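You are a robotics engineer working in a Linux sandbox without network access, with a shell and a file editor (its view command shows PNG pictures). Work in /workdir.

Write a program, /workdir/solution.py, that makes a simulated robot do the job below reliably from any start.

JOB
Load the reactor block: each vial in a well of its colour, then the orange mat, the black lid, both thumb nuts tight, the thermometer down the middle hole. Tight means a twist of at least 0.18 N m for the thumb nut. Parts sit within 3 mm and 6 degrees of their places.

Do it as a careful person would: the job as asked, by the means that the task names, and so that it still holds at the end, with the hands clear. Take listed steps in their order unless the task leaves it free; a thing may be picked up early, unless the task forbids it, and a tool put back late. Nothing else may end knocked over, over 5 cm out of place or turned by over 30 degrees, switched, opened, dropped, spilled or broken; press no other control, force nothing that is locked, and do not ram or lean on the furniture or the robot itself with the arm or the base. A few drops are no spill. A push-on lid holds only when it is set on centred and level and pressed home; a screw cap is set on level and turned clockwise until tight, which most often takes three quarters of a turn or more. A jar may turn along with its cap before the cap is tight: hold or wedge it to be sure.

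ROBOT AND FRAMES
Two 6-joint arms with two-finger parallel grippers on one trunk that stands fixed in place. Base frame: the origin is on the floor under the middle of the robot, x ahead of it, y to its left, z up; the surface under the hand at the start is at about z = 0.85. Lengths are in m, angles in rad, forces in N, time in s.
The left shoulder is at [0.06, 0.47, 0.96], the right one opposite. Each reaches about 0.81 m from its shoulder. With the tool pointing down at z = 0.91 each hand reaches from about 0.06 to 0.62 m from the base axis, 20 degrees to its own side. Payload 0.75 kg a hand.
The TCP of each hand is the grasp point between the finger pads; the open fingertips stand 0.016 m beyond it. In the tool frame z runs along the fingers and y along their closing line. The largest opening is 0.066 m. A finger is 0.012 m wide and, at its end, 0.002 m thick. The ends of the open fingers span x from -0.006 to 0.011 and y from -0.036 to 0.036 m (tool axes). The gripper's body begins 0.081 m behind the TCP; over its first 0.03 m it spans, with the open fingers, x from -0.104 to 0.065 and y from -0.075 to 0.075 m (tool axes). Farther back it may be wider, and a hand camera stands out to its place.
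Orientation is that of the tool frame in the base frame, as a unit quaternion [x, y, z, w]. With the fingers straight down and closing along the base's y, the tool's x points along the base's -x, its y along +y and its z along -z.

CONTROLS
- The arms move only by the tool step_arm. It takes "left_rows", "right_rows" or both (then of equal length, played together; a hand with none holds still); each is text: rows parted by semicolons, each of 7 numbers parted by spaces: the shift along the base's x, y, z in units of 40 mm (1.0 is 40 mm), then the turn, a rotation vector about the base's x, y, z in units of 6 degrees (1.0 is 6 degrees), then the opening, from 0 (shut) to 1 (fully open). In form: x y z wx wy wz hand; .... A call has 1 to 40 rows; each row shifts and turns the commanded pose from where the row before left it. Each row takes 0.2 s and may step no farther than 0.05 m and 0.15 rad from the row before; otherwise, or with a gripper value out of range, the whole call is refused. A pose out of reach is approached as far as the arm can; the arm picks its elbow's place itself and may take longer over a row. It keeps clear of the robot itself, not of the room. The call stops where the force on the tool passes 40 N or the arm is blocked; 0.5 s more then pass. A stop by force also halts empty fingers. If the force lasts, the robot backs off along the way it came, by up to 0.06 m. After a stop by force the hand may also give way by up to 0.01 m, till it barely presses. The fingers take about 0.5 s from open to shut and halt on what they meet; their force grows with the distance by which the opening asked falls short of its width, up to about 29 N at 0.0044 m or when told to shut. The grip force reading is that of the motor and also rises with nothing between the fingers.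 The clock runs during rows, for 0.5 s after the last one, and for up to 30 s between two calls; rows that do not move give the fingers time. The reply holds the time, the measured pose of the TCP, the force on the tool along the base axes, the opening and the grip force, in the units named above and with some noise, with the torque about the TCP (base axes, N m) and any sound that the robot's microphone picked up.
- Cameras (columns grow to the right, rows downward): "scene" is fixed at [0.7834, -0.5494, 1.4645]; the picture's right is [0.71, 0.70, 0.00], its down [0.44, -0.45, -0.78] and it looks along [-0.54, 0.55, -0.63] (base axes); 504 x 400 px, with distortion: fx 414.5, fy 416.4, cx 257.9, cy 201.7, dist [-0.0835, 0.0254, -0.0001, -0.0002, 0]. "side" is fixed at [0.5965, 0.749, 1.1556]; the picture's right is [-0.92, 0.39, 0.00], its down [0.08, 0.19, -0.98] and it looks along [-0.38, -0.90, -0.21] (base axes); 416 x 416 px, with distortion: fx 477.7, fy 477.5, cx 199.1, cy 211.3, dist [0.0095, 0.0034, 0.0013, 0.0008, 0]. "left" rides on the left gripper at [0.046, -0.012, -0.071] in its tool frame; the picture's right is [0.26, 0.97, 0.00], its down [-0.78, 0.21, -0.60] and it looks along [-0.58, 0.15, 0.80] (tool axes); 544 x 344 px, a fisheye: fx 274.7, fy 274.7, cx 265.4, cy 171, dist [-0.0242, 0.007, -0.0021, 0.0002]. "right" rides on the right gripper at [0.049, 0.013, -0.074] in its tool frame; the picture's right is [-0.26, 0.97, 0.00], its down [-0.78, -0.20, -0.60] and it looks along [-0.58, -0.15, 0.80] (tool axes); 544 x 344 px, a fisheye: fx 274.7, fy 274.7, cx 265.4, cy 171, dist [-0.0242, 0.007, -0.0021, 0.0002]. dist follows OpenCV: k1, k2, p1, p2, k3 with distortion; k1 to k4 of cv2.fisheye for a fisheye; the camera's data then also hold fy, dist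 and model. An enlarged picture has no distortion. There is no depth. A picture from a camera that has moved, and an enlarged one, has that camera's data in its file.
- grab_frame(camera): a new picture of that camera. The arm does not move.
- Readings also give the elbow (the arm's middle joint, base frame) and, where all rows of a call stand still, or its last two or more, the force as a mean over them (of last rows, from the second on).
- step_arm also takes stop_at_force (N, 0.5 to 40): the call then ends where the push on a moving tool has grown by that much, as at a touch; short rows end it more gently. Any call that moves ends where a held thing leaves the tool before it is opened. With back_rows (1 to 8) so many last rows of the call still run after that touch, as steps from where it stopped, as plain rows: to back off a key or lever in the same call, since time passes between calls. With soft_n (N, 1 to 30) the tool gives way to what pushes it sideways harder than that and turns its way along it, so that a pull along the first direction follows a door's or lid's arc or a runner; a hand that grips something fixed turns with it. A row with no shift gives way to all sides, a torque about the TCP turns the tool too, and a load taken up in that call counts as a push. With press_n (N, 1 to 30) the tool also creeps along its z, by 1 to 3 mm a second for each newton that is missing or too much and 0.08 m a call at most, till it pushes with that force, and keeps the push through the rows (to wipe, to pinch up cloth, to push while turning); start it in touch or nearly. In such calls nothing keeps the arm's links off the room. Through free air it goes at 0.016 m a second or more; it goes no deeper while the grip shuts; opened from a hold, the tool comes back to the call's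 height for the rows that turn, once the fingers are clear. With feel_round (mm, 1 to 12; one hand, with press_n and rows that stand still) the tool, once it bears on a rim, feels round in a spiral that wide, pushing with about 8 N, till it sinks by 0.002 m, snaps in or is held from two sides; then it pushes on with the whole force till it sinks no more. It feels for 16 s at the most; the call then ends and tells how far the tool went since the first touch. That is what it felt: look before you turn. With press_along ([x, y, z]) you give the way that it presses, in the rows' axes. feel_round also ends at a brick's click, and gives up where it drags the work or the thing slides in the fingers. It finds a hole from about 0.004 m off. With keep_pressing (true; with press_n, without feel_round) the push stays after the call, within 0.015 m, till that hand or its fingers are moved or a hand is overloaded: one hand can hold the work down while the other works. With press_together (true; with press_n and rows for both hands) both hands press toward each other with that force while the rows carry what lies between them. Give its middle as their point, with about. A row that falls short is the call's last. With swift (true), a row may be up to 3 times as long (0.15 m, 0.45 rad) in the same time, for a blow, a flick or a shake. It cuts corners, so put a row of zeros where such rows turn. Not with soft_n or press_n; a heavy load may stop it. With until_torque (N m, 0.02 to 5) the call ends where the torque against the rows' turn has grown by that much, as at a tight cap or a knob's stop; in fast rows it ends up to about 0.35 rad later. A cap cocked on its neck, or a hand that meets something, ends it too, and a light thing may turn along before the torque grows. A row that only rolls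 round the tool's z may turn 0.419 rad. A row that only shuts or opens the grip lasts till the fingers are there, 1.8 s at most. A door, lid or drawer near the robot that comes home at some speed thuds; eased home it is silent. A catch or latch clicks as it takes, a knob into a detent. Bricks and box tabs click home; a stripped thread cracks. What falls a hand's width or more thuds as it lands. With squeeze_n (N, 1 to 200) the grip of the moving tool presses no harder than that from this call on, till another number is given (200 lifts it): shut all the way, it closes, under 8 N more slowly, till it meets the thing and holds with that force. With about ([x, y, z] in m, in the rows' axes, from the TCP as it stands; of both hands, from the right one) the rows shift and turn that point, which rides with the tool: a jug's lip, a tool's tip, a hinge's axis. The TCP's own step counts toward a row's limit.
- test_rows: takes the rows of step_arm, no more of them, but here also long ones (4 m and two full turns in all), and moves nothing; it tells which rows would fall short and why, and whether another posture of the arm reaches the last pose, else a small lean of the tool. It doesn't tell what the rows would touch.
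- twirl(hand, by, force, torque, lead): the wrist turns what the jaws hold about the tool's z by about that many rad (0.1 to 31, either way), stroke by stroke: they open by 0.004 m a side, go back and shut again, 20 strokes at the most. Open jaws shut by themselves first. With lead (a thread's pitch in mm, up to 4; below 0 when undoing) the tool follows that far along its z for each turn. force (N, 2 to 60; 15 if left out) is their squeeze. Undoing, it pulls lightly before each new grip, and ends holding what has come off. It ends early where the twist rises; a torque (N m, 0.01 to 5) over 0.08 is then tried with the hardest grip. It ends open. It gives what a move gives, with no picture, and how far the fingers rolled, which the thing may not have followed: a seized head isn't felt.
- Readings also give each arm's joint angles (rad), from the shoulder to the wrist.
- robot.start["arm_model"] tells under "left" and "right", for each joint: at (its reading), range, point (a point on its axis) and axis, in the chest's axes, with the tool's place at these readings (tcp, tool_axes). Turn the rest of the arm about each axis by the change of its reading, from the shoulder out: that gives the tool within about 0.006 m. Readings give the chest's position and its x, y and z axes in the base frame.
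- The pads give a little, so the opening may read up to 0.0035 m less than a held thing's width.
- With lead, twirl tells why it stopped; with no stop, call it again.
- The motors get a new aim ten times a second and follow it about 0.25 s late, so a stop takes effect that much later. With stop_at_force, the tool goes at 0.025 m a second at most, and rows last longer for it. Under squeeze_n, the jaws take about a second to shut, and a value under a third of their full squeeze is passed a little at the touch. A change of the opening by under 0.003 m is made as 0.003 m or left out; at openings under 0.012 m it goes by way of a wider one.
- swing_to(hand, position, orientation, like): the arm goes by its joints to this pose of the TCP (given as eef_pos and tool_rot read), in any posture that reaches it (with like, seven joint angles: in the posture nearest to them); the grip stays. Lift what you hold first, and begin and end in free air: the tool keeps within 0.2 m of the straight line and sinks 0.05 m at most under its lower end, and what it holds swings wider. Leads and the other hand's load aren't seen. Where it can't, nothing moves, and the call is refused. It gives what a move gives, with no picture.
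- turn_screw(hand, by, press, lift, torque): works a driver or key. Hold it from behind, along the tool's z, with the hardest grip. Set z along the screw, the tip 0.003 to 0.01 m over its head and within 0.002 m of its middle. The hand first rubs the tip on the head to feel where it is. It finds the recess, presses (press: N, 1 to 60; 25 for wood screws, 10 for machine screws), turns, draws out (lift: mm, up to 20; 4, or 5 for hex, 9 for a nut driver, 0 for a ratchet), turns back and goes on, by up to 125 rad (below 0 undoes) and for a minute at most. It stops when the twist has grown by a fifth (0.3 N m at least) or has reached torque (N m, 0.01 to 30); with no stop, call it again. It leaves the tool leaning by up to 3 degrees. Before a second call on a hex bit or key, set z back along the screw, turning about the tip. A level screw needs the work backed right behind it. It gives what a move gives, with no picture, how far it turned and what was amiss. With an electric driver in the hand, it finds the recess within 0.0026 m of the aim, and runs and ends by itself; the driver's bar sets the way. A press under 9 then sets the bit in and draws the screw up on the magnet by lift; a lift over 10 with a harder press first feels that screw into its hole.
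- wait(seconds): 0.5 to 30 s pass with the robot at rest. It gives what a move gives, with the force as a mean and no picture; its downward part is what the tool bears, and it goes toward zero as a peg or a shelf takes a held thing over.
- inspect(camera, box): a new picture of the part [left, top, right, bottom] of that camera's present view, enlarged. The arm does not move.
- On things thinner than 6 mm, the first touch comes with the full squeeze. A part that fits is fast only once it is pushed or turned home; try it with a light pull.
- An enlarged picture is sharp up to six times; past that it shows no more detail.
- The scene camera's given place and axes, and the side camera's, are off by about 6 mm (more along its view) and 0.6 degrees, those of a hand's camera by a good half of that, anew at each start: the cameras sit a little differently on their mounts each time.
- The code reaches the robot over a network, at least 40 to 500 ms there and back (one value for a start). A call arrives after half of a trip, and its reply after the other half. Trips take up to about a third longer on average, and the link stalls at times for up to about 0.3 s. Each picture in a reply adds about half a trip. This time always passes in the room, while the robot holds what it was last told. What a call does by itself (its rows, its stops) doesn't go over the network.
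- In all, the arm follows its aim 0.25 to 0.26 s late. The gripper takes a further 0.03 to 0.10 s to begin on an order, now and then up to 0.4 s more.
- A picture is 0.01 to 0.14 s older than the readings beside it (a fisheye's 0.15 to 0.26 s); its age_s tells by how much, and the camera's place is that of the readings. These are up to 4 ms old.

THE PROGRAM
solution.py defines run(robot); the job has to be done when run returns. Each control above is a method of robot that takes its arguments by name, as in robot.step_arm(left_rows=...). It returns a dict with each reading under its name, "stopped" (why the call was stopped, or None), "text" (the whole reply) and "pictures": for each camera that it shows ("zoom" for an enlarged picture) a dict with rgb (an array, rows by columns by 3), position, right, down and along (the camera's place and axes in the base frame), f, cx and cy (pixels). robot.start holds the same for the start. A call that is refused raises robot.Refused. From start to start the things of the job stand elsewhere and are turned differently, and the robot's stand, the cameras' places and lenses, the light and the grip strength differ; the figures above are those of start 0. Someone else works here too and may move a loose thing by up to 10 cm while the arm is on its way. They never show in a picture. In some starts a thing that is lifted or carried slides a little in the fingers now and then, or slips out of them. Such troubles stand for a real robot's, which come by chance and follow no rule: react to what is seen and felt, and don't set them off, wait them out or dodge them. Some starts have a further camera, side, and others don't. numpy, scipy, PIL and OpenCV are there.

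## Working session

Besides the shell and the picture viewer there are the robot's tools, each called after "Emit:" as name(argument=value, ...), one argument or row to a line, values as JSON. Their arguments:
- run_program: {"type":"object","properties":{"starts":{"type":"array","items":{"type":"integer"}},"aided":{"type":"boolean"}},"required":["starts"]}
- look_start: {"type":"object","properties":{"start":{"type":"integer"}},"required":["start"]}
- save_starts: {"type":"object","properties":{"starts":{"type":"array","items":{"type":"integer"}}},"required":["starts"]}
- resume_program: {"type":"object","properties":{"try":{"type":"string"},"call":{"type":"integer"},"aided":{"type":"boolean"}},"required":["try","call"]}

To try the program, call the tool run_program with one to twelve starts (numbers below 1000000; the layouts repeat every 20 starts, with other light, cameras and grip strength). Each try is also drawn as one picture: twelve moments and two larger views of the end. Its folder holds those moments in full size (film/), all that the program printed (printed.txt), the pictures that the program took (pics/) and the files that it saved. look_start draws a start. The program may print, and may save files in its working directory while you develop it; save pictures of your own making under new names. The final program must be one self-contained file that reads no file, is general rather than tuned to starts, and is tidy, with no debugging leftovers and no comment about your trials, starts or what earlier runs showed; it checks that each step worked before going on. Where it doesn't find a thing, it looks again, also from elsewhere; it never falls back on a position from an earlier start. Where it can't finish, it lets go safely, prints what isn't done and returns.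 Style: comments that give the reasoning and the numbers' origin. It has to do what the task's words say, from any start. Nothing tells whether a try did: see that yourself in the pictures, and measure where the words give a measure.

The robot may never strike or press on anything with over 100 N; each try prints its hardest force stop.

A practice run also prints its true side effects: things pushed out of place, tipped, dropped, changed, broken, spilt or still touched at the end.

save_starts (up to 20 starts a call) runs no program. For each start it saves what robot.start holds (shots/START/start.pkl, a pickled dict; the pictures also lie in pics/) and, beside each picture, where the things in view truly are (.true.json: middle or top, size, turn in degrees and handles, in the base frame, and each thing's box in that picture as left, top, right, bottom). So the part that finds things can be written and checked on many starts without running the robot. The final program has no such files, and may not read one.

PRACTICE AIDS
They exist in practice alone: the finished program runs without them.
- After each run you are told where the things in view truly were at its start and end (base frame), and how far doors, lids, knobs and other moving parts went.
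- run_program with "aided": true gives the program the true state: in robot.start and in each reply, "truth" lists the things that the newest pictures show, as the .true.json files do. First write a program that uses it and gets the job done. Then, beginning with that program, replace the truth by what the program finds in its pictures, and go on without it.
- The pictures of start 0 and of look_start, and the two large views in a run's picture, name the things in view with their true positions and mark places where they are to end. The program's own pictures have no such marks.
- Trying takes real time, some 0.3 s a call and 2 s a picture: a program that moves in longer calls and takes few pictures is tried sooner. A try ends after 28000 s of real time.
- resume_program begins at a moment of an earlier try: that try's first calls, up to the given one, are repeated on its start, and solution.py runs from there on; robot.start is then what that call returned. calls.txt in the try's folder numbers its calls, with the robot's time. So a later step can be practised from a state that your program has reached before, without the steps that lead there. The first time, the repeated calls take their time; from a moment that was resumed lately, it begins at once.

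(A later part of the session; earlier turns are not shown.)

```bash
cd /workdir && ls && ls src dev && wc -l src/*.py && cat dev/build.sh && cat dev/x7.py
```

```text
dev
pics
runs
shots
solution.py
src
src_023
src_024
src_025
src_027pre
start0
v
dev:
a1.py
a2.py
a3.py
a4.py
a5.py
a6.py
a7.py
a8.py
a9.py
b1.py
b2.py
b3.py
b4.py
b5.py
b6.py
b7.py
b8.py
base.py
build.sh
c1.py
c2.py
c3.py
c4.py
c5.py
c6.py
c7.py
c8.py
c9.py
cache
cache2
cal1.pkl
cal9.pkl
d1.py
d2.py
d3.py
d4.py
d5.py
d6.py
dry.py
e1.py
e2.py
e3.py
e4.py
e5.py
e6.py
e7.py
e8.py
e9.py
f1.py
f2.py
f3.py
f4.py
f5.py
f6.py
f7.py
fake.py
g1.py
g2.py
g3.py
g4.py
g5.py
h0.py
h1.py
h2.py
h3.py
h4.py
h4p.sh
h5.py
h6.py
h7.py
h8.py
i1.py
i2.py
i3.py
i4.py
j1.py
j2.py
k1.py
k2.py
k3.py
k4.py
k5.py
k6.py
k7.py
lib.py
m1.py
m10.py
m11.py
m2.py
m3.py
m4.py
m5.py
m6.py
m7.py
m8.py
m9.py
mkres.py
mont.py
montage.py
plot.py
replay.py
s1.py
s2.py
s3.py
s3r.py
s4.py
t1.py
t2.py
t3.py
t4.py
t5.py
tail.py
tm.py
truth.py
vis0.py
w1.py
x1.py
x2.py
x3.py
x4.py
x5.py
x6.py
x7.py

src:
p1_arm.py
p2_vision.py
p3_calibrate.py
p4_things.py
p5_find.py
p6_plan.py
p7_handle.py
p8_job.py
   402 src/p1_arm.py
   269 src/p2_vision.py
   158 src/p3_calibrate.py
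   273 src/p4_things.py
   340 src/p5_find.py
    95 src/p6_plan.py
   151 src/p7_handle.py
   295 src/p8_job.py
  1983 total
#!/bin/sh
# usage: build.sh [extra dev files]; "final" = no harness
cd /workdir
if [ "$1" = final ]; then cat src/p*.py | grep -v '# DEV$' > solution.py; else cat src/p*.py "$@" dev/tail.py > solution.py; fi
python3 -c "import ast;ast.parse(open('/workdir/solution.py').read())"


# dev experiment: things are dropped on purpose, to try the recovery
_thread, _init = Job.thread, Job.__init__
def _init2(self, robot):
    _init(self, robot); self.rng = np.random.default_rng(int(abs(robot.start["pictures"]["left"]["position"][0]) * 1e5) + int(robot.start["pictures"]["left"]["rgb"].sum()))
    self.todrop = [k for k, p in ((Vial, 0.3), (Nut, 0.4), (Thermometer, 0.55)) if self.rng.random() < p]; self.when = self.rng.integers(2, 9)
    note("TODROP", [k.__name__ for k in self.todrop]); print("drops on purpose:", [k.__name__ for k in self.todrop])
def _thread2(self, arm, seat, way, sight):
    kind = type(arm.load)
    if kind in self.todrop and (kind is not Vial or len(self.placed) >= self.when):
        self.todrop.remove(kind); T = seat @ inverse(arm.held)
        if kind is Thermometer: T = between(arm.tool, T, self.rng.uniform(0.1, 0.7))
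        elif kind is Nut: T = shifted(T, 0.35 * (self.block.pose - seat)[:3, 3] * [1, 1, 0])
        else: T = shifted(T, self.block.pose[:3, :3] @ [0.015, 0, 0])
        arm.swing(arm.over(T)); arm.grip(arm.load.opening); arm.line(shifted(arm.tool, 0.02 * Z)); arm.look(); note("DROPPED", arm.load.name, seen(arm.load.name)); arm.opening = 0
        raise Trouble("dropped on purpose")
    _thread(self, arm, seat, way, sight)
_persist = Job.persist
Job.thread, Job.__init__, Job.persist = _thread2, _init2, lambda self, step, tries: _persist(self, step, min(tries, 5))
```

```bash
cd /workdir && (OMP_NUM_THREADS=1 timeout 400 python3 dev/dry.py 3 > /tmp/dry3.txt 2>&1 &) ; (OMP_NUM_THREADS=1 ODD=1 timeout 400 python3 dev/dry.py 7 > /tmp/dry7.txt 2>&1 &); cat dev/dry.py; cat src/p8_job.py
```

```text
"""dry run of the whole control flow on true layouts, with perfect sight; flags collisions"""
from lib import *
import traceback,os
S=load(); LOG=[]; S.note=lambda *a:LOG.append(' '.join(map(str,a))); S.checkpoint=lambda *a:None; S.seen=lambda n:''
from scipy.spatial.transform import Rotation as Rot
class Rob:
    class Refused(Exception): pass
    def __init__(s,n):
        s.start=pickle.load(open('/workdir/shots/%d/start.pkl'%n,'rb')); s.r=dict(s.start); s.t=0; s.hits={}; s.wrung=0
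        for h in('left','right'): s.r[h+'_tool_rot']=[0,1,0,0]
    def step_arm(s,**k):
        s.r=dict(s.r,stopped=None)
        for a in s.job.arms:
            h=a.side
            if h+'_rows' not in k: continue
            p=np.array(s.r[h+'_eef_pos']);R=Rot.from_quat(s.r[h+'_tool_rot']); rows=k[h+'_rows'].split(';'); assert len(rows)<=40; m=3 if k.get('swift') else 1
            if 'until_torque' in k:
                s.wrung+=1
                if s.wrung>2: rows=rows[:2]; s.r['stopped']='torque'
            for row in rows:
                v=np.array(row.split(),float); assert np.linalg.norm(v[:3])*.04<=.05*m and np.linalg.norm(v[3:6])*np.radians(6)<=.15*m and 0<=v[6]<=1,(v,)
                p=p+v[:3]*.04;R=Rot.from_rotvec(v[3:6]*np.radians(6))*R; s.t+=.2
                T=S.pose(p,R.as_rotvec()); q=a.solve(T)
                if not(np.all(q>S.JOINT_LOW-.1) and np.all(q<S.JOINT_HIGH+.1)): s.hit('joint',q.round(2))
                if s.job.block.pose is not None and s.job.calibrated:
                    near=a.load or min(s.job.things,key=lambda t:S.norm(S.body(t).mean(0)-p) if t.pose is not None else 9)
                    w=near.width if v[6]==0 else v[6]*.066
                    H=S.carry(T,S.hand_points(w)); ob=s.job.obstacles(*(x for x in(a.load,near if v[6]==0 or w<near.width+.012 else None) if x))
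                    g=S.gap(H[H[:,2]<.97],ob).min() if (H[:,2]<.97).any() else 1
                    if g<-.001: s.hit('hand',round(g*1e3),p.round(3))
                    CL=[S.prism(s.job.rack.pose@S.pose([x,y,0]),hl,hw,top,r) for x,y,hl,hw,top,r in((.222,-.34,0,0,.945,.037),(.245,-.24,0,0,.92,.028),(.225,-.02,.035,.11,.92,0),(.222,.03,0,.04,.97,.018),(.22,.17,.045,.045,1.12,0))]
                    if (g:=S.gap(H,CL).min())<.003: s.hit('clutter',round(g*1e3),p.round(3))
            s.t+=.8; s.r[h+'_eef_pos']=p; s.r[h+'_tool_rot']=R.as_quat(); s.r[h+'_gripper_width']=w-.0015 if s.job.calibrated and v[6]==0 else v[6]*.066
            s.r[h+'_ft_torque']=[0,0,.5]
        return s.r
    def hit(s,*a):
        k=(a[0],([l for l in LOG if l.startswith(('route','stroke','close'))] or [''])[-1][:28])
        if k not in s.hits or a[0]!='joint' and a[1]<s.hits[k][0]: s.hits[k]=a[1:]+(traceback.extract_stack()[-7].name,traceback.extract_stack()[-6].name,traceback.extract_stack()[-5].name)
def dry(n):
    LOG.clear(); rob=Rob(n); TT=truth(n); D={t['name']:t for t in TT}
    class Pic:
        def __init__(s,arm): s.tool=arm.tool; s.eye=(arm.tool@arm.camera_in_tool())[:3,3]; s.arm=arm; rob.t+=2
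        without=lambda s,*a:s; hides=lambda s,*a:False
    S.Arm.look=lambda a,points=None:Pic(a); S.Arm.dead_band=lambda a,q:np.zeros(6)
    S.fit=lambda o,g,*a,**k:(g,.9)
    def survey(job):
        job.block.pose=S.pose([*D['reactor block']['centre'][:2],S.BLOCK_TOP],(D['reactor block']['yaw']%180)*S.DEG*S.Z); job.rack.pose=S.pose([*(np.array(D['thermometer']['centre'][:2])-[.084,.063]),S.RACK_TOP])
        job.block.colours=list(np.random.default_rng(n).permutation(S.COLOURS*2))
        if job.calibrated: raise SystemError('recovery: '+[l for l in LOG if 'TROUBLE' in l][-1])
        free=list(job.things)
        for t in TT:
            nm={'seal mat':'orange mat','reactor lid':'black lid'}.get(t['name'],t['name']); c=np.array(t['centre']); yaw=t['yaw']*S.DEG
            for th in free:
                if th.name==nm:
                    h=t['size'][2]; T=S.pose(c,yaw*S.Z)
                    if t['tilt']>5: T=S.axis_pose(c,[0,0,-1] if t['tilt']>170 else [0,1,0] if 'nut' in nm else [0.25,1,0])
                    th.pose=T@S.pose([0,0,-h/2]); th.pose[2,3]+=.0005*(round(h*1000)%2); free.remove(th); break
        for p in(job.mat,job.lid): job.stands[p.name]=[S.prism(p.pose@S.pose(x*S.X),.006,.04,.86) for x in(-.055,.055)]+[S.prism(p.pose,.055,.006,.86)]
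        job.calibrated=True; job.tour(0)
        if os.environ.get('ODD'):
            rng=np.random.default_rng(n); v=[v for v in job.vials if v.pose[2,3]<.852][0]; v.pose=v.resting_poses(v.pose[:3,3])[1]
    S.Job.survey=survey
    def identify(job,t,m): job.close_ups(t,m); return t.pose
    S.Job.identify=identify
    def gauge(job,arm,nut):
        k=[l for l in LOG if l.startswith(('turned','gauge'))]
        if k and k[-1].startswith('turned'): nut.pose=S.shifted(nut.pose,-int(k[-1].split()[1])/24*.001*S.Z)
        elif nut.pose[2,3]>.9256: nut.pose=S.shifted(nut.pose,(.9255-nut.pose[2,3])*S.Z)
        S.note('gauge'); rob.t+=2; return nut.pose[2,3]-S.NUT_SEAT-.001
    S.Job.gauge=gauge
    if not hasattr(S,'cv0'): S.cv0=S.Planner.clear_view
    def cv(job,arm,T,points,d):
        V=S.cv0(job,arm,T,points,d); S.note('shown',arm.load.name,round(arm.would_show(V,points).mean(),2),((V-T)[:3,3]*1e3).round()); return V
    S.Planner.clear_view=cv
    if not hasattr(S,'lt0'): S.lt0=S.Job.load_thermometer
    def lt(job):
        if os.environ.get('ODD'):
            th=job.thermometer; rng=np.random.default_rng(n); P=th.resting_poses(S.carry(job.rack.pose,[rng.uniform(-.05,.08),-.075,-.018])); k=1 if n%3==0 else rng.integers(2,14); th.pose=P[k]; th.drawn=True; S.note('route odd',k,'cost lean [0,0]')
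        S.lt0(job)
    S.Job.load_thermometer=lt
    init=S.Job.__init__
    def __init__(job,r): init(job,r); rob.job=job
    S.Job.__init__=__init__; S.print=lambda *a:LOG.append('PRINT '+a[0])
    try: S.run(rob)
    except Exception as e: LOG.append('EXC '+traceback.format_exc()[-400:] if not isinstance(e,SystemError) else 'EXC '+str(e))
    S.Job.__init__=init
    R=[l for l in LOG if l.startswith('route')]
    print(n,'t',round(rob.t),'grips',len(R),'max lean',max(max(eval(l.split('lean')[1])) for l in R),'strokes',sum(l.startswith('turned') for l in LOG),{l[:16] for l in LOG if l.startswith('stroke')},LOG[-1] if 'loaded' not in LOG[-1] else '',rob.hits or '','shown',[l.split('[')[0].split()[-1] for l in LOG if l.startswith('shown')],R[-1].split('cost')[0].split()[2],R[-1].split('cost')[1])
    if len(sys.argv)==2: print('\n'.join(l for l in LOG if l.startswith(('route','TROUBLE','PRINT','mark','shown'))))
if __name__=="__main__":
    for n in sys.argv[1:]: dry(int(n))


# ---------------------------------------------------------------- the job

PITCH = 1 * MM  # of the M6 studs
TIGHT = 0.2  # N m: the 0.18 asked for, and a tenth more
WRIST_FRICTION, TWIST_NOISE = 0.06, 0.035  # N m, read in free turns


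class Job(Hands):
    """Each step does whatever is still missing of it, so it can be taken up again after a mishap."""

    def __init__(self, robot):
        super().__init__([Arm(robot, "right"), Arm(robot, "left")])
        self.tours, self.calibrated = 0, False
        self.mishaps = Trouble, robot.Refused

    def survey(self):
        """Looks over the bench till all things are found; the first time, this also calibrates the arms."""
        self.forget()
        pictures = []
        for _ in range(3):
            pictures += self.tour(self.tours)
            self.tours += 1
            if not self.calibrated and calibrate(self.arms, (self.block, self.rack), pictures):
                self.calibrated = True
                self.block.read_colours(pictures)
            if self.calibrated:
                self.take_stock(pictures)
            if all(thing.pose is not None for thing in self.things):
                break
        if not self.calibrated:
            raise Trouble("the pictures don't agree on the block and the rack")

    def on_block(self, x, y, height):
        return self.block.pose @ pose([x, y, height - BLOCK_TOP])

    def free(self, places, things):
        """Those places on the block that none of these things has taken."""
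        return [place for place in places if all(norm((thing.pose[:3, 3] - carry(self.block.pose, place))[:2]) > 10 * MM
                                                 for thing in things if thing in self.placed)]

    def sight_block(self, arm, near=None):
        """Notes where the block is, by its rings or by the plate that covers them. Seen from the
        same pose of the arm as the load, the arm's errors drop out."""
        self.measure_load(arm)
        top, rings = self.cover(), carry(self.block.pose, self.block.marks)
        if top is self.block:
            picture = arm.look(rings if near is None else rings[np.argsort(norm(rings - near))[:6]])
        else:
            picture = arm.look(body(top))
        hiding = [arm.load, *(self.placed if top is self.block else [])]
        picture = picture.without(*(body(thing, top.pose[2, 3]) for thing in hiding))
        T, support = fit(top.outline, top.pose, [picture], [3 * MM, 3 * MM, MM, 0.3 * DEG, 0.3 * DEG, DEG], **LONG_SEARCH)
        note("block", round(support, 2), change(top.pose, T))  # DEV
        if support < 0.5:
            raise Trouble("the block isn't where it was")
        self.move_block(T @ inverse(top.pose))

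    def sight_mark(self, arm, seat, way, outline, mark):
        """Sights a stud or the middle hole, at `mark` in the block's axes, past the load."""
        expected = self.block.pose @ pose(mark)
        around = carry(expected, np.vstack([circle(r, count=12)[:, :3] for r in (4 * MM, 8 * MM, 12 * MM)]))
        view = self.clear_view(arm, shifted(seat, (way + 20 * MM) * Z) @ inverse(arm.held), around, MM * np.array([25, 40, 60]))
        move = arm.line if norm((arm.tool - view)[:3, 3]) < 0.07 else arm.swing
        move(view)
        self.measure_load(arm)
        picture = arm.look(around).without(*carry(arm.load.pose, arm.load.parts))
        T, support = find_mark(outline, expected, picture)
        note("mark", round(support, 2), change(expected, T), "view", ((view @ arm.held - seat)[:3, 3] * 1e3).round())  # DEV
        if support < 0.5:
            raise Trouble("the block isn't where it was")
        self.move_block(pose((T - expected)[:3, 3]))

    def let_go(self, arm):
        """Lets go of what was threaded in, and checks from a little way back that it sits in its place."""
        thing = arm.load
        self.release(arm)
        thing.pose, high = self.block.pose @ self.bound[1], arm.over(arm.tool)
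        back = shifted(high, 40 * MM * unit((high @ arm.camera_in_tool() - thing.pose)[:3, 3] * [1, 1, 0]))
        arm.swing(back if arm.room(back) > 0 else high)
        if not self.is_seated([arm.look(body(thing, BLOCK_TOP))]):
            raise Trouble(f"the {thing.name} doesn't sit in its place")

    def wells_for(self, vial):
        wells = [mark for mark, colour in zip(self.block.marks, self.block.colours) if colour == vial.colour]
        return [self.on_block(*well[:2], WELL_FLOOR) for well in self.free(wells, self.vials)]

    def next_vial(self):
        """From right to left, so that the arms take few turns. One that is hemmed in waits,
        and so does one that lies: the hand needs room to lean over it."""
        for vial in sorted((v for v in self.loose(self.vials) if v.pose is not None), key=lambda v: (v.pose[2, 2] < 0.5, v.pose[1, 3])):
            if min(self.costs(arm, vial, vial.pose, vial.grasps)[0].min() for arm in self.arms) < 6:
                return vial
        return min(self.loose(self.vials), key=lambda vial: vial.pose is None)

    def load_vials(self):
        while self.loose(self.vials):
            vial = self.next_vial()
            goals, way = self.wells_for(vial), BLOCK_TOP - WELL_FLOOR
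            arm, index = self.fetch(vial, goals, 3)
            goal = self.turned_to_hand(arm, goals[index])
            arm.swing(shifted(goal, (way + 22 * MM) * Z) @ inverse(arm.held))
            self.thread(arm, goal, way, lambda: self.sight_block(arm, goal[:3, 3]))
            self.let_go(arm)

    def load_plate(self, plate):
        if plate in self.placed:
            return
        for nut in self.loose(self.nuts):  # one that lies on the plate has to go first
            if nut.pose is not None and plate.pose is not None and gap(carry(nut.pose, nut.middle) * [1, 1, 0], plate.prisms()) < 3 * MM:
                rests = self.rests(nut)
                arm, index = self.fetch(nut, rests)
                self.set_down(arm, rests[index])
        arm, _ = self.fetch(plate, [self.on_block(0, 0, plate.seat)], 2)
        goal, way = self.turned_to_hand(arm, self.on_block(0, 0, plate.seat)), STUD_TOP - plate.seat

        def sight():  # the plate hides what is under it, so the block is seen from aside
            over = shifted(goal, (SAFE_HEIGHT + 5 * MM - plate.seat) * Z) @ inverse(arm.held)
            top = self.cover()
            points = np.vstack([curve[:, :3] for curve, _ in top.outline(Z)])
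            arm.swing(self.clear_view(arm, over, carry(top.pose, points), MM * np.array([60, 90, 120])))
            self.sight_block(arm)
            arm.swing(shifted(goal, (way + 16 * MM) * Z) @ inverse(arm.held))

        self.thread(arm, goal, way, sight)
        self.let_go(arm)

    def start_nut(self, nut):
        if nut.pose is not None:  # with the vials gone, it shows better which way up it is
            nut.pose = self.identify(nut, carry(nut.pose, nut.middle))
        studs, way = self.free(self.block.studs, self.nuts), 8.5 * MM  # it slides on that far, till the thread bites
        goals = [self.on_block(*stud[:2], STUD_TOP - way) for stud in studs]
        arm, index = self.fetch(nut, goals, 3)
        goal, tip = self.turned_to_hand(arm, goals[index]), studs[index] + (STUD_TOP - BLOCK_TOP) * Z
        self.thread(arm, goal, way, lambda: self.sight_mark(arm, goal, way, stud_outline, tip))
        self.let_go(arm)

    def gauge(self, arm, nut):
        """Notes where a nut is on its stud, and gives its height over the lid. The knurls make it seem 1 mm higher.
        A hand that followed each small error sideways would drag the block along, stroke by stroke."""
        picture = arm.look(carry(nut.pose, 1.5 * nut.hull))
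        T, support = fit(nut.outline, nut.pose, [picture], [2 * MM] * 3 + [0.5 * DEG, 0.5 * DEG, nut.spin_doubt], rough=nut.rough, **WIDE_SEARCH)
        note("gauge", round(support, 2), change(nut.pose, T), round(T[2, 3] * 1e3, 1), seen("thumb nut"))  # DEV
        if support < 0.6 or T[2, 3] > STUD_TOP - 2 * MM:
            raise Trouble("the thumb nut isn't on its stud")
        if moved := norm((T - nut.pose)[:2, 3]) > 2.5 * MM:
            studs = carry(self.block.pose, self.block.studs)[:, :2]
            studs[norm(studs - T[:2, 3]).argmin()] = T[:2, 3]
            self.move_block(level_pose(self.block.studs, studs, self.block.pose[2, 3]) @ inverse(self.block.pose))
        nut.pose = shifted(nut.pose, (T - nut.pose)[:3, 3] * [moved, moved, 1])
        return T[2, 3] - NUT_SEAT - MM

    def reach_for(self, nut):
        """Brings a hand over a nut on its stud. Gives the arm and its grasps along a stroke."""
        arm, grasps = self.stroke(nut)
        note("stroke", arm.side, len(grasps), np.degrees(np.arccos(-grasps[0, 2, 2])))  # DEV
        self.use(arm)
        arm.opening = nut.sweep
        arm.swing(shifted(nut.pose @ grasps[0], 25 * MM * Z))
        return arm, grasps

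    def take_nut(self, arm, nut, grasps):
        """Grips a nut on its stud. Gives the joint angles along the stroke from there."""
        T = nut.pose @ grasps[0]
        off = arm.tool[:3, 3] - T[:3, 3]
        if norm(off * [1, 1, 0.5]) < 2 * MM:  # still in place from the stroke before
            arm.grip(0, squeeze_n=nut.squeeze)
        else:
            self.close_on(arm, nut, T, 14 * MM if off[2] > 10 * MM else 3 * MM)
        path = np.array([arm.joints_for(nut.pose @ grasp) for grasp in grasps])
        return path + arm.q - path[0]

    def run_down(self, nut):
        """Spins a nut down to within a millimetre of the lid. One that went on alone would tip the lid up."""
        arm, grasps = self.reach_for(nut)
        turned = 0
        while (steps := min(int((self.gauge(arm, nut) - 0.8 * MM) / PITCH * len(nut.spins)), len(grasps) - 1)) >= min(6, len(grasps) - 1):
            if turned > 14 * len(nut.spins):  # twice the thread's length
                raise Trouble("the thumb nut doesn't go down its stud")
            path = self.take_nut(arm, nut, grasps)[:steps + 1]
            arm.follow(path[1:], swift=True)
            if norm((arm.tool - arm.tool_at(path[-1]))[:3, 3]) > 1.5 * MM:  # a leaning hand strays, and takes the block along
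                note("strayed", change(arm.tool_at(path[-1]), arm.tool))  # DEV
                arm.follow(path[-1:])
            note("turned", steps, arm.read("ft_torque"), arm.read("wrist_force"), change(nut.pose @ grasps[steps], arm.tool))  # DEV
            arm.grip(nut.sweep)
            arm.follow(path[::-1][1:], swift=True)
            turned += steps
        arm.line(shifted(arm.tool, 30 * MM * Z), 10 * MM)

    def wring(self, nut):
        """Turns a nut on, by half a turn at most. Gives whether it is tight. The twist is kept low:
        from about 0.3 N m on, weak fingers roll off the nut or the block turns on the bench."""
        arm, grasps = self.reach_for(nut)
        self.gauge(arm, nut)
        path = self.take_nut(arm, nut, grasps)
        start, twists, tight = arm.tool, [], []
        middle = carry(nut.pose, nut.middle)
        # The last joint tells the twist best. Leaning, it gets only a part of it, and up to 0.2 N m of sideways strain.
        enough = WRIST_FRICTION - TIGHT * start[2, 2] + 0.2 * norm(start[:2, 2])
        arm.follow(path[1:min(13, len(path) - 1)], until_torque=0.2)
        note("wring", arm.reply["stopped"], change(start, arm.tool), arm.read("ft_torque"))  # DEV
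        onward = nut.pose @ turns(Z, -2.5 * DEG) @ inverse(nut.pose)
        for _ in range(16 if arm.reply["stopped"] else 0):  # the twist grows by about 0.25 N m a radian
            strayed = norm(carry(arm.tool @ inverse(start), middle) - middle)
            if tight or strayed > 4 * MM or norm(path - arm.q).argmin() == len(path) - 1:
                break
            arm.send([arm.aim + arm.joints_for(onward @ arm.tool) - arm.joints_for(arm.tool)] * 2)
            twists.append(-arm.read("ft_torque") @ arm.read_pose()[:3, 2])
            note("  push", round(twists[-1], 2), change(start, arm.tool), round(strayed * 1e3, 1))  # DEV
            # The mean of the last few readings has to pass the mark by three times its own noise.
            tight = [np.mean(twists[-n:]) for n in range(len(twists), 0, -1) if np.mean(twists[-n:]) - 3 * TWIST_NOISE / np.sqrt(n) > enough]
        if tight:
            print(f"A thumb nut holds a twist of {tight[0] - WRIST_FRICTION:.2f} N m.")
        arm.grip(nut.sweep)
        arm.line(shifted(arm.tool, 30 * MM * Z), 10 * MM)
        return bool(tight)

    def load_nuts(self):
        for nut in sorted(self.nuts, key=lambda nut: nut not in self.placed):
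            if nut not in self.placed:
                self.start_nut(nut)
            self.run_down(nut)

    def tighten_nuts(self):
        """Tightens the nuts by turns, so that the lid bears evenly. One eases the other, so each is brought up tight twice."""
        checkpoint(self, "down")  # DEV
        nuts = [nut for nut in self.placed if nut in self.nuts][::-1]
        for nut in nuts * 12:
            if nut.tightened == min(other.tightened for other in nuts) < 2:
                nut.tightened += self.wring(nut)
        if min(nut.tightened for nut in nuts) < 2:
            raise Trouble("the thumb nuts don't get tight")

    def load_thermometer(self):
        checkpoint(self, "tight")  # DEV
        thing, hole = self.thermometer, (NUT_SEAT - BLOCK_TOP) * Z
        if thing in self.placed:
            return
        goal = self.on_block(0, 0, NUT_SEAT - thing.stem + thing.drop)
        arm, _ = self.fetch(thing, [goal], 2)
        thing.drawn = True
        seat = shifted(self.turned_to_hand(arm, goal), -thing.drop * Z)
        self.thread(arm, seat, thing.stem, lambda: self.sight_mark(arm, seat, thing.stem, hole_outline, hole))
        self.let_go(arm)

    def free_hands(self, keep=None):
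        """After a mishap: lifts the hands clear and sets down what they still hold."""
        for arm in self.arms:
            arm.send([arm.aim])
            if arm.load and not arm.grips(arm.load):
                arm.load = None
            if not arm.load:
                arm.grip(min(max(arm.opening, arm.read("gripper_width") + 10 * MM), FULL_OPENING))
            arm.line(arm.over(arm.tool), 10 * MM)
            if arm.load and arm.load is not keep:
                self.put_aside(arm)

    def persist(self, step, tries):
        """Does a step. After each mishap it frees the hands, looks over the bench anew and takes the step up again."""
        for left in range(tries, -1, -1):
            try:
                if left < tries:
                    self.free_hands(keep=self.thermometer)  # it stands nowhere but in a hole
                    self.survey()
                return step()
            except self.mishaps as trouble:
                note("TROUBLE", trouble)  # DEV
                if not left:
                    raise
                print(f"Looking again: {trouble}.")


def run(robot):
    job = Job(robot)
    steps = [("finding the parts", job.survey, 1),
             ("the vials", job.load_vials, 10),
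             ("the mat", lambda: job.load_plate(job.mat), 4),
             ("the lid", lambda: job.load_plate(job.lid), 4),
             ("putting on the thumb nuts", job.load_nuts, 6),
             ("tightening them", job.tighten_nuts, 5),
             ("the thermometer", job.load_thermometer, 4)]
    try:
        while steps:
            job.persist(*steps[0][1:])
            steps.pop(0)
        print("The reactor block is loaded.")
    except job.mishaps as trouble:
        print(f"Gave up: {trouble}. Not done: {', '.join(name for name, _, _ in steps)}.")
    try:
        job.free_hands()
        job.use(None)
    except job.mishaps as trouble:
        print(f"The hands may not be clear: {trouble}.")
```

```bash
cd /workdir && cat src/p7_handle.py src/p6_plan.py
```

```text
# ---------------------------------------------------------------- picking up and setting down

class Hands(Planner):
    """Moves things. Each move is aimed by a fresh picture, as they may shift or slide in the fingers."""

    def check(self, arm, thing):
        """Looks closely where a thing should be, and notes where it is."""
        picture = self.look_at(arm, thing, body(thing))
        T, support = fit(thing.outline, thing.pose, [picture], thing.doubt_at(thing.pose), rough=thing.rough, **thing.search)
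        note("check", thing.name, round(support, 2), change(thing.pose, T))  # DEV
        if support < 0.55:
            raise Trouble(f"the {thing.name} isn't where it was")
        thing.pose = T

    def measure_load(self, arm):
        """Notes how the load sits in the fingers. If it has slid, it may have turned between the pads too."""
        thing, picture = arm.load, arm.look(carry(arm.tool @ arm.held, arm.load.hull))
        doubt = [2 * MM] * 3 + [3 * DEG, 3 * DEG, thing.spin_doubt]
        T, support = fit(thing.outline, picture.tool @ arm.held, [picture], doubt, rough=thing.rough)
        first = support  # DEV
        least = support + 0.35 * (1 - support)  # a wider search finds more edges by chance
        for angle in np.array([0, -10, 10, -22, 22] if support < 0.85 else []) * DEG:
            guess = picture.tool @ pose(PAD, angle * Y) @ pose(-PAD) @ arm.held
            other, more = fit(thing.outline, guess, [picture], doubt, rough=thing.rough, **thing.search)
            pad = carry(inverse(other) @ picture.tool, PAD)
            if more > max(support, least) and abs(pad[:2] @ (picture.tool[:3, 1] @ other[:3, :2])) < 2.5 * MM:  # midway between the pads
                T, support = other, more
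        note("load", thing.name, round(support, 2), change(arm.held, inverse(picture.tool) @ T), "pad", (carry(inverse(T) @ picture.tool, PAD) * 1e3).round(1), round(first, 2))  # DEV
        if support < 0.45 or not arm.grips(thing):
            raise Trouble(f"the {thing.name} has shifted in the fingers")
        thing.pose, arm.held = T, inverse(picture.tool) @ T

    def close_on(self, arm, thing, T, hover):
        """Brings the open fingers to pose T, coming down by `hover`, and shuts them on the thing."""
        pads, height = PAD + [[0, 20 * MM, 0], [0, -20 * MM, 0]], carry(T, PAD)[2]
        arm.take_aim(T, pads, hover, MM)
        short = arm.sink(pads, height)
        if short > 4 * MM:
            raise Trouble(f"the fingers met something beside the {thing.name}")
        if short < -2 * MM:  # a joint that had stuck has slipped too far
            arm.sink(pads, height)
        arm.grip(0, squeeze_n=thing.squeeze)
        note("grip", thing.name, arm.read("gripper_width"), arm.read("grip_force"), change(T, arm.tool))  # DEV
        if not arm.grips(thing):
            raise Trouble(f"the fingers missed the {thing.name}")

    def pick(self, arm, thing, T):
        self.use(arm)
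        grasp = inverse(thing.pose) @ T
        arm.opening = thing.opening
        arm.swing(shifted(T, thing.rise * Z))
        self.check(arm, thing)
        self.close_on(arm, thing, thing.pose @ grasp, 16 * MM)
        arm.load, arm.held, arm.origin = thing, inverse(arm.tool) @ thing.pose, thing.pose
        thing.carried, self.bound = True, None
        arm.line(shifted(arm.tool, thing.rise * Z), 12 * MM)
        self.measure_load(arm)

    def as_held(self, arm, goal):
        """What it costs to set the load at a goal with the present grip, and the goal, turned
        about its z so that the hand is best placed."""
        cost, tools = self.costs(arm, arm.load, goal, inverse(arm.held)[None])
        return cost[0], tools[0] @ arm.held

    def turned_to_hand(self, arm, goal):
        cost, goal = self.as_held(arm, goal)
        if np.isinf(cost):
            raise Trouble(f"the {arm.load.name} can't be set there with this grip")
        return goal

    def release(self, arm):
        thing = arm.load
        thing.pose, arm.load = arm.tool @ arm.held, None
        arm.grip(thing.opening)
        arm.line(shifted(arm.tool, 30 * MM * Z), 10 * MM)

    def lower(self, arm, rest):
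        """Stands the load on a flat place. The last 2 mm of the way are more than is there, to make sure of the touch."""
        thing, middle = arm.load, arm.held[None, :3, 3]
        arm.take_aim(rest @ inverse(arm.held), middle, 8 * MM, 2 * MM)
        lag = arm.sink(middle, rest[2, 3] - 2 * MM)
        note("set down", round(lag * 1e3, 1), change(rest, arm.tool @ arm.held))  # DEV
        self.release(arm)
        thing.pose = rest

    def set_down(self, arm, rest):
        thing, rest = arm.load, self.turned_to_hand(arm, rest)
        arm.swing(shifted(rest, 20 * MM * Z) @ inverse(arm.held))
        self.measure_load(arm)
        self.lower(arm, rest)
        self.check(arm, thing)

    def put_aside(self, arm):
        """Frees a hand after a mishap: the thermometer or a plate goes back where it was, a small thing
        on a free patch. If this grip allows no upright pose, it is laid down as it is held."""
        thing, self.bound = arm.load, None
        cost, tube = self.as_held(arm, arm.origin)
        if thing is self.thermometer and tube[2, 2] > 0.5 and np.isfinite(cost):
            arm.swing(shifted(tube, thing.rise * Z) @ inverse(arm.held))
            self.thread(arm, tube, thing.stem, lambda: self.measure_load(arm))
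            thing.drawn = False
            return self.release(arm)
        places = [arm.origin] if isinstance(thing, Plate) else self.rests(thing)
        cost, rest = min((self.as_held(arm, at) for at in places), key=lambda choice: choice[0])
        if np.isinf(cost):
            at = min((T[:3, 3] for T in places), key=lambda at: norm(at - arm.tool[:3, 3]) + 9 * at[2])
            rest = arm.tool @ arm.held
            rest = shifted(rest, [*(at - rest[:3, 3])[:2], at[2] + MM - arm.lowest(arm.tool)])
        arm.swing(shifted(rest, 20 * MM * Z) @ inverse(arm.held))
        self.lower(arm, rest)

    def fetch(self, thing, goals, care=1):
        """Gets a thing into a hand that can take it to one of the goals, setting it down
        in between if need be. Gives that arm and the goal's index."""
        for arm in self.arms:
            if arm.load is thing:
                self.use(arm)
                if np.isfinite(self.as_held(arm, goals[0])[0]):
                    return arm, 0
                self.put_aside(arm)
        if thing.pose is None:
            raise Trouble(f"the {thing.name} is nowhere to be seen")
        for _ in range(5):
            arm, T, to = self.route(thing, goals, care)
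            self.pick(arm, thing, T)
            for index, goal in enumerate(goals):
                if to is goal:
                    return arm, index
            self.set_down(arm, to)
        raise Trouble(f"the {thing.name} doesn't get any nearer")

    def thread(self, arm, seat, way, sight):
        """Brings the load to its seat, where the last `way` metres lead into a hole or over a stud.
        `sight` measures the load and the block. If it lands on the rim, it is lifted and aimed anew."""
        thing = arm.load
        self.bound = thing, inverse(self.block.pose) @ seat
        for attempt in range(8):
            sight()
            seat = self.block.pose @ self.bound[1]
            if attempt > 1:  # the sighting may err alike each time, so the aim wanders round it by about the chamfer's width
                seat = seat @ pose(1.3 * MM * turns(Z, 2.4 * attempt)[:3, 0], (-1) ** attempt * 0.4 * DEG * Z)
            T, leads = seat @ inverse(arm.held), carry(arm.held, thing.leads)
            arm.take_aim(shifted(T, way * Z), leads, 7 * MM, 0.5 * MM)
            short = arm.sink(leads, seat[2, 3] + way - 7 * MM)
            note("rim", attempt, round(short * 1e3, 1), change(shifted(seat, (way - 7 * MM) * Z), arm.tool @ arm.held))  # DEV
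            if short < 3 * MM and arm.slide_down(shifted(T, thing.drop * Z), leads) < thing.slack:
                return
            arm.line(shifted(T, (way + 10 * MM) * Z), 6 * MM)
        raise Trouble(f"the {thing.name} doesn't go in")


# ---------------------------------------------------------------- choosing grasps

def hand_costs(arm, thing, at, grasps, obstacles, clutter):
    """For each grasp and spin of a thing that rests at pose `at`: what it costs this arm, and the
    tool's pose. Leaning costs, and so does nearness to obstacles and joint limits; 1 is a little awkward."""
    tools = at @ thing.spins @ grasps[:, None]
    lean, roll = np.arccos(np.clip(-tools[..., 2, 2], -1, 1)), abs(tools[..., 2, 1])
    room = np.minimum(arm.room(tools), arm.room(shifted(tools, thing.rise * Z)))
    cost = (lean / (25 * DEG)) ** 2 + 3 * (1 - room / 0.4).clip(0) ** 2 + (roll / 0.1) ** 2
    cost[(room < 0.01) | (lean > 68 * DEG) | (roll > 0.3)] = np.inf
    points = hand_points(thing.opening)
    near = [p for p in obstacles if gap(at[:3, 3] * [1, 1, 0], [p]) < 0.2]
    for index in map(tuple, np.argwhere(np.isfinite(cost))):
        hand = carry(tools[index], points)
        clear = gap(hand[hand[:, 2] < max(SAFE_HEIGHT, hand[:, 2].min() + MM)], near).min()
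        cost[index] += np.interp(clear / MM, [-1.5, 1, 2, 3, 5, 10], [30, 9, 2.5, 1, 0.4, 0], left=np.inf)  # a graze, as a last resort
        cost[index] += 2 * (1 - gap(hand, clutter).min() / (8 * MM)).clip(0) ** 2
    return cost, tools


class Planner(Bench):
    """The ways to carry a thing across the bench."""

    def costs(self, arm, thing, at, grasps):
        """The cost and the tool's pose for each grasp, at its best spin."""
        cost, tools = hand_costs(arm, thing, at, grasps, self.obstacles(thing), self.clutter())
        best = np.arange(len(tools)), cost.argmin(1)
        return cost[best] + 3 * arm.dazzled, tools[best]

    def rests(self, thing):
        """Poses in which a round thing can be set down for a new grip: on free patches of the
        bench or of the rack's top, upright. What isn't upright yet may also go on its side; the thermometer has to."""
        on_bench = np.mgrid[-130:131:10, -400:201:10, 0:1].reshape(3, -1).T * MM + (BENCH - RACK_TOP) * Z
        on_rack = MM * np.array([[x, y, 0] for x in (-63, -21, 21, 63) for y in (0, 45)])
        poses, stands, space = [], thing is not self.thermometer, max(40 * MM, thing.middle[2])
        halfway = (thing.pose + self.block.pose)[:3, 3] / 2
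        for spots in carry(self.rack.pose, on_rack), carry(self.rack.pose, on_bench):
            clear = gap(spots, [p for p in self.obstacles(thing) if p[-1] > spots[0, 2] + MM])
            while clear.max() > thing.width / 2 + 12 * MM:
                spot = spots[np.argmax(clear.clip(0, space) - 0.01 * norm(spots - halfway))]
                poses += [pose(spot)] * stands
                if (thing.pose[2, 2] < 0.5 or not stands) and spot[2] < BENCH + MM and clear.max() > space and len(poses) < 60:
                    poses += thing.lying_poses(spot, 2)[::3]
                clear[norm(spots - spot) < space] = 0
        return poses

    def route(self, thing, goals, care):
        """The first leg of the easiest way to any of the goals: an arm, its pose for the pick and
        where it takes the thing. `care` weighs how awkward the hand is at the goal."""
        places, tables = [thing.pose, *goals], []
        for more in ([], self.rests(thing) if isinstance(thing, (Vial, Nut)) or thing.pose[2, 2] < 0.5 else []):
            places += more
            tables += [[self.costs(arm, thing, at, thing.grasps) for arm in self.arms] for at in places[len(tables):]]
            cost = np.array([[c + thing.awkward / 2 for c, _ in table] for table in tables])
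            cost[1:len(goals) + 1] *= care
            legs = cost[:, None] + cost + 4  # each grip is a risk of its own
            leg = legs.min((2, 3))
            leg[:, 0] = np.inf
            left = np.array([0 if 0 < k <= len(goals) else np.inf for k in range(len(places))])
            for _ in range(4):
                left = np.minimum(left, (leg + left).min(1))
            if left[0] < 9:  # no way by a second grip could be much better
                break
        if np.isinf(left[0]):
            raise Trouble(f"no hand can take the {thing.name} there")
        to = np.argmin(leg[0] + left)
        a, grasp = np.unravel_index(legs[0, to].argmin(), cost.shape[1:])
        note("route", thing.name, self.arms[a].side, "to", "goal" if to <= len(goals) else places[to][:3, 3].round(3), "cost", round(left[0], 1), cost[0, a, grasp].round(1), cost[to, a, grasp].round(1), "lean", [round(np.degrees(np.arccos(min(1, -tables[k][a][1][grasp][2, 2])))) for k in (0, to)])  # DEV
        return self.arms[a], tables[0][a][1][grasp], places[to]

    def clear_view(self, arm, T, points, distances):
        """A tool pose a little aside of T from which the load hides the least of these points."""
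        hand = np.vstack([hand_points(arm.opening), carry(arm.held, arm.load.hull)])
        views = [shifted(T, aside) for distance in distances for aside in circle(distance, count=12)[:, :3]]
        views = [view for view in views if arm.room(view) > 0 and gap(carry(view, hand), self.clutter()).min() > 0]
        return max(views, default=T, key=lambda view: arm.would_show(view, points).mean() + 0.1 * min(arm.room(view), 0.3) - norm((view - T)[:3, 3]))

    def stroke(self, nut):
        """An arm and its grasps, 15 degrees apart, along the best clockwise stroke round a nut on its
        stud. Upright, that is a roll of the wrist alone; the hand leans only to reach far."""
        choices = []
        for arm, lean in itertools.product(self.arms, range(0, 41, 5)):
            grasp = tool_pose(nut.grip_height * Z, 0, lean * DEG) @ pose(-PAD * [lean > 0, 0, 1])
            cost = hand_costs(arm, nut, nut.pose, grasp[None], self.obstacles(nut), self.clutter())[0][0]
            cost = np.tile(cost[::-1], 2) - (lean / 25) ** 2
            for ok, run in itertools.groupby(range(len(cost)), lambda k: cost[k] < 2.5):
                run = list(run)[:len(nut.spins) - 1]
                if ok and len(run) > 2:
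                    worth = (len(run) - 1) / (2 + (lean > 0) + (lean / 12) ** 2 + cost[run].mean())
                    choices.append((worth, arm, np.tile(nut.spins[::-1], (2, 1, 1))[run] @ grasp))
        if not choices:
            raise Trouble("no hand can turn the thumb nut")
        return max(choices, key=lambda choice: choice[0])[1:]
```

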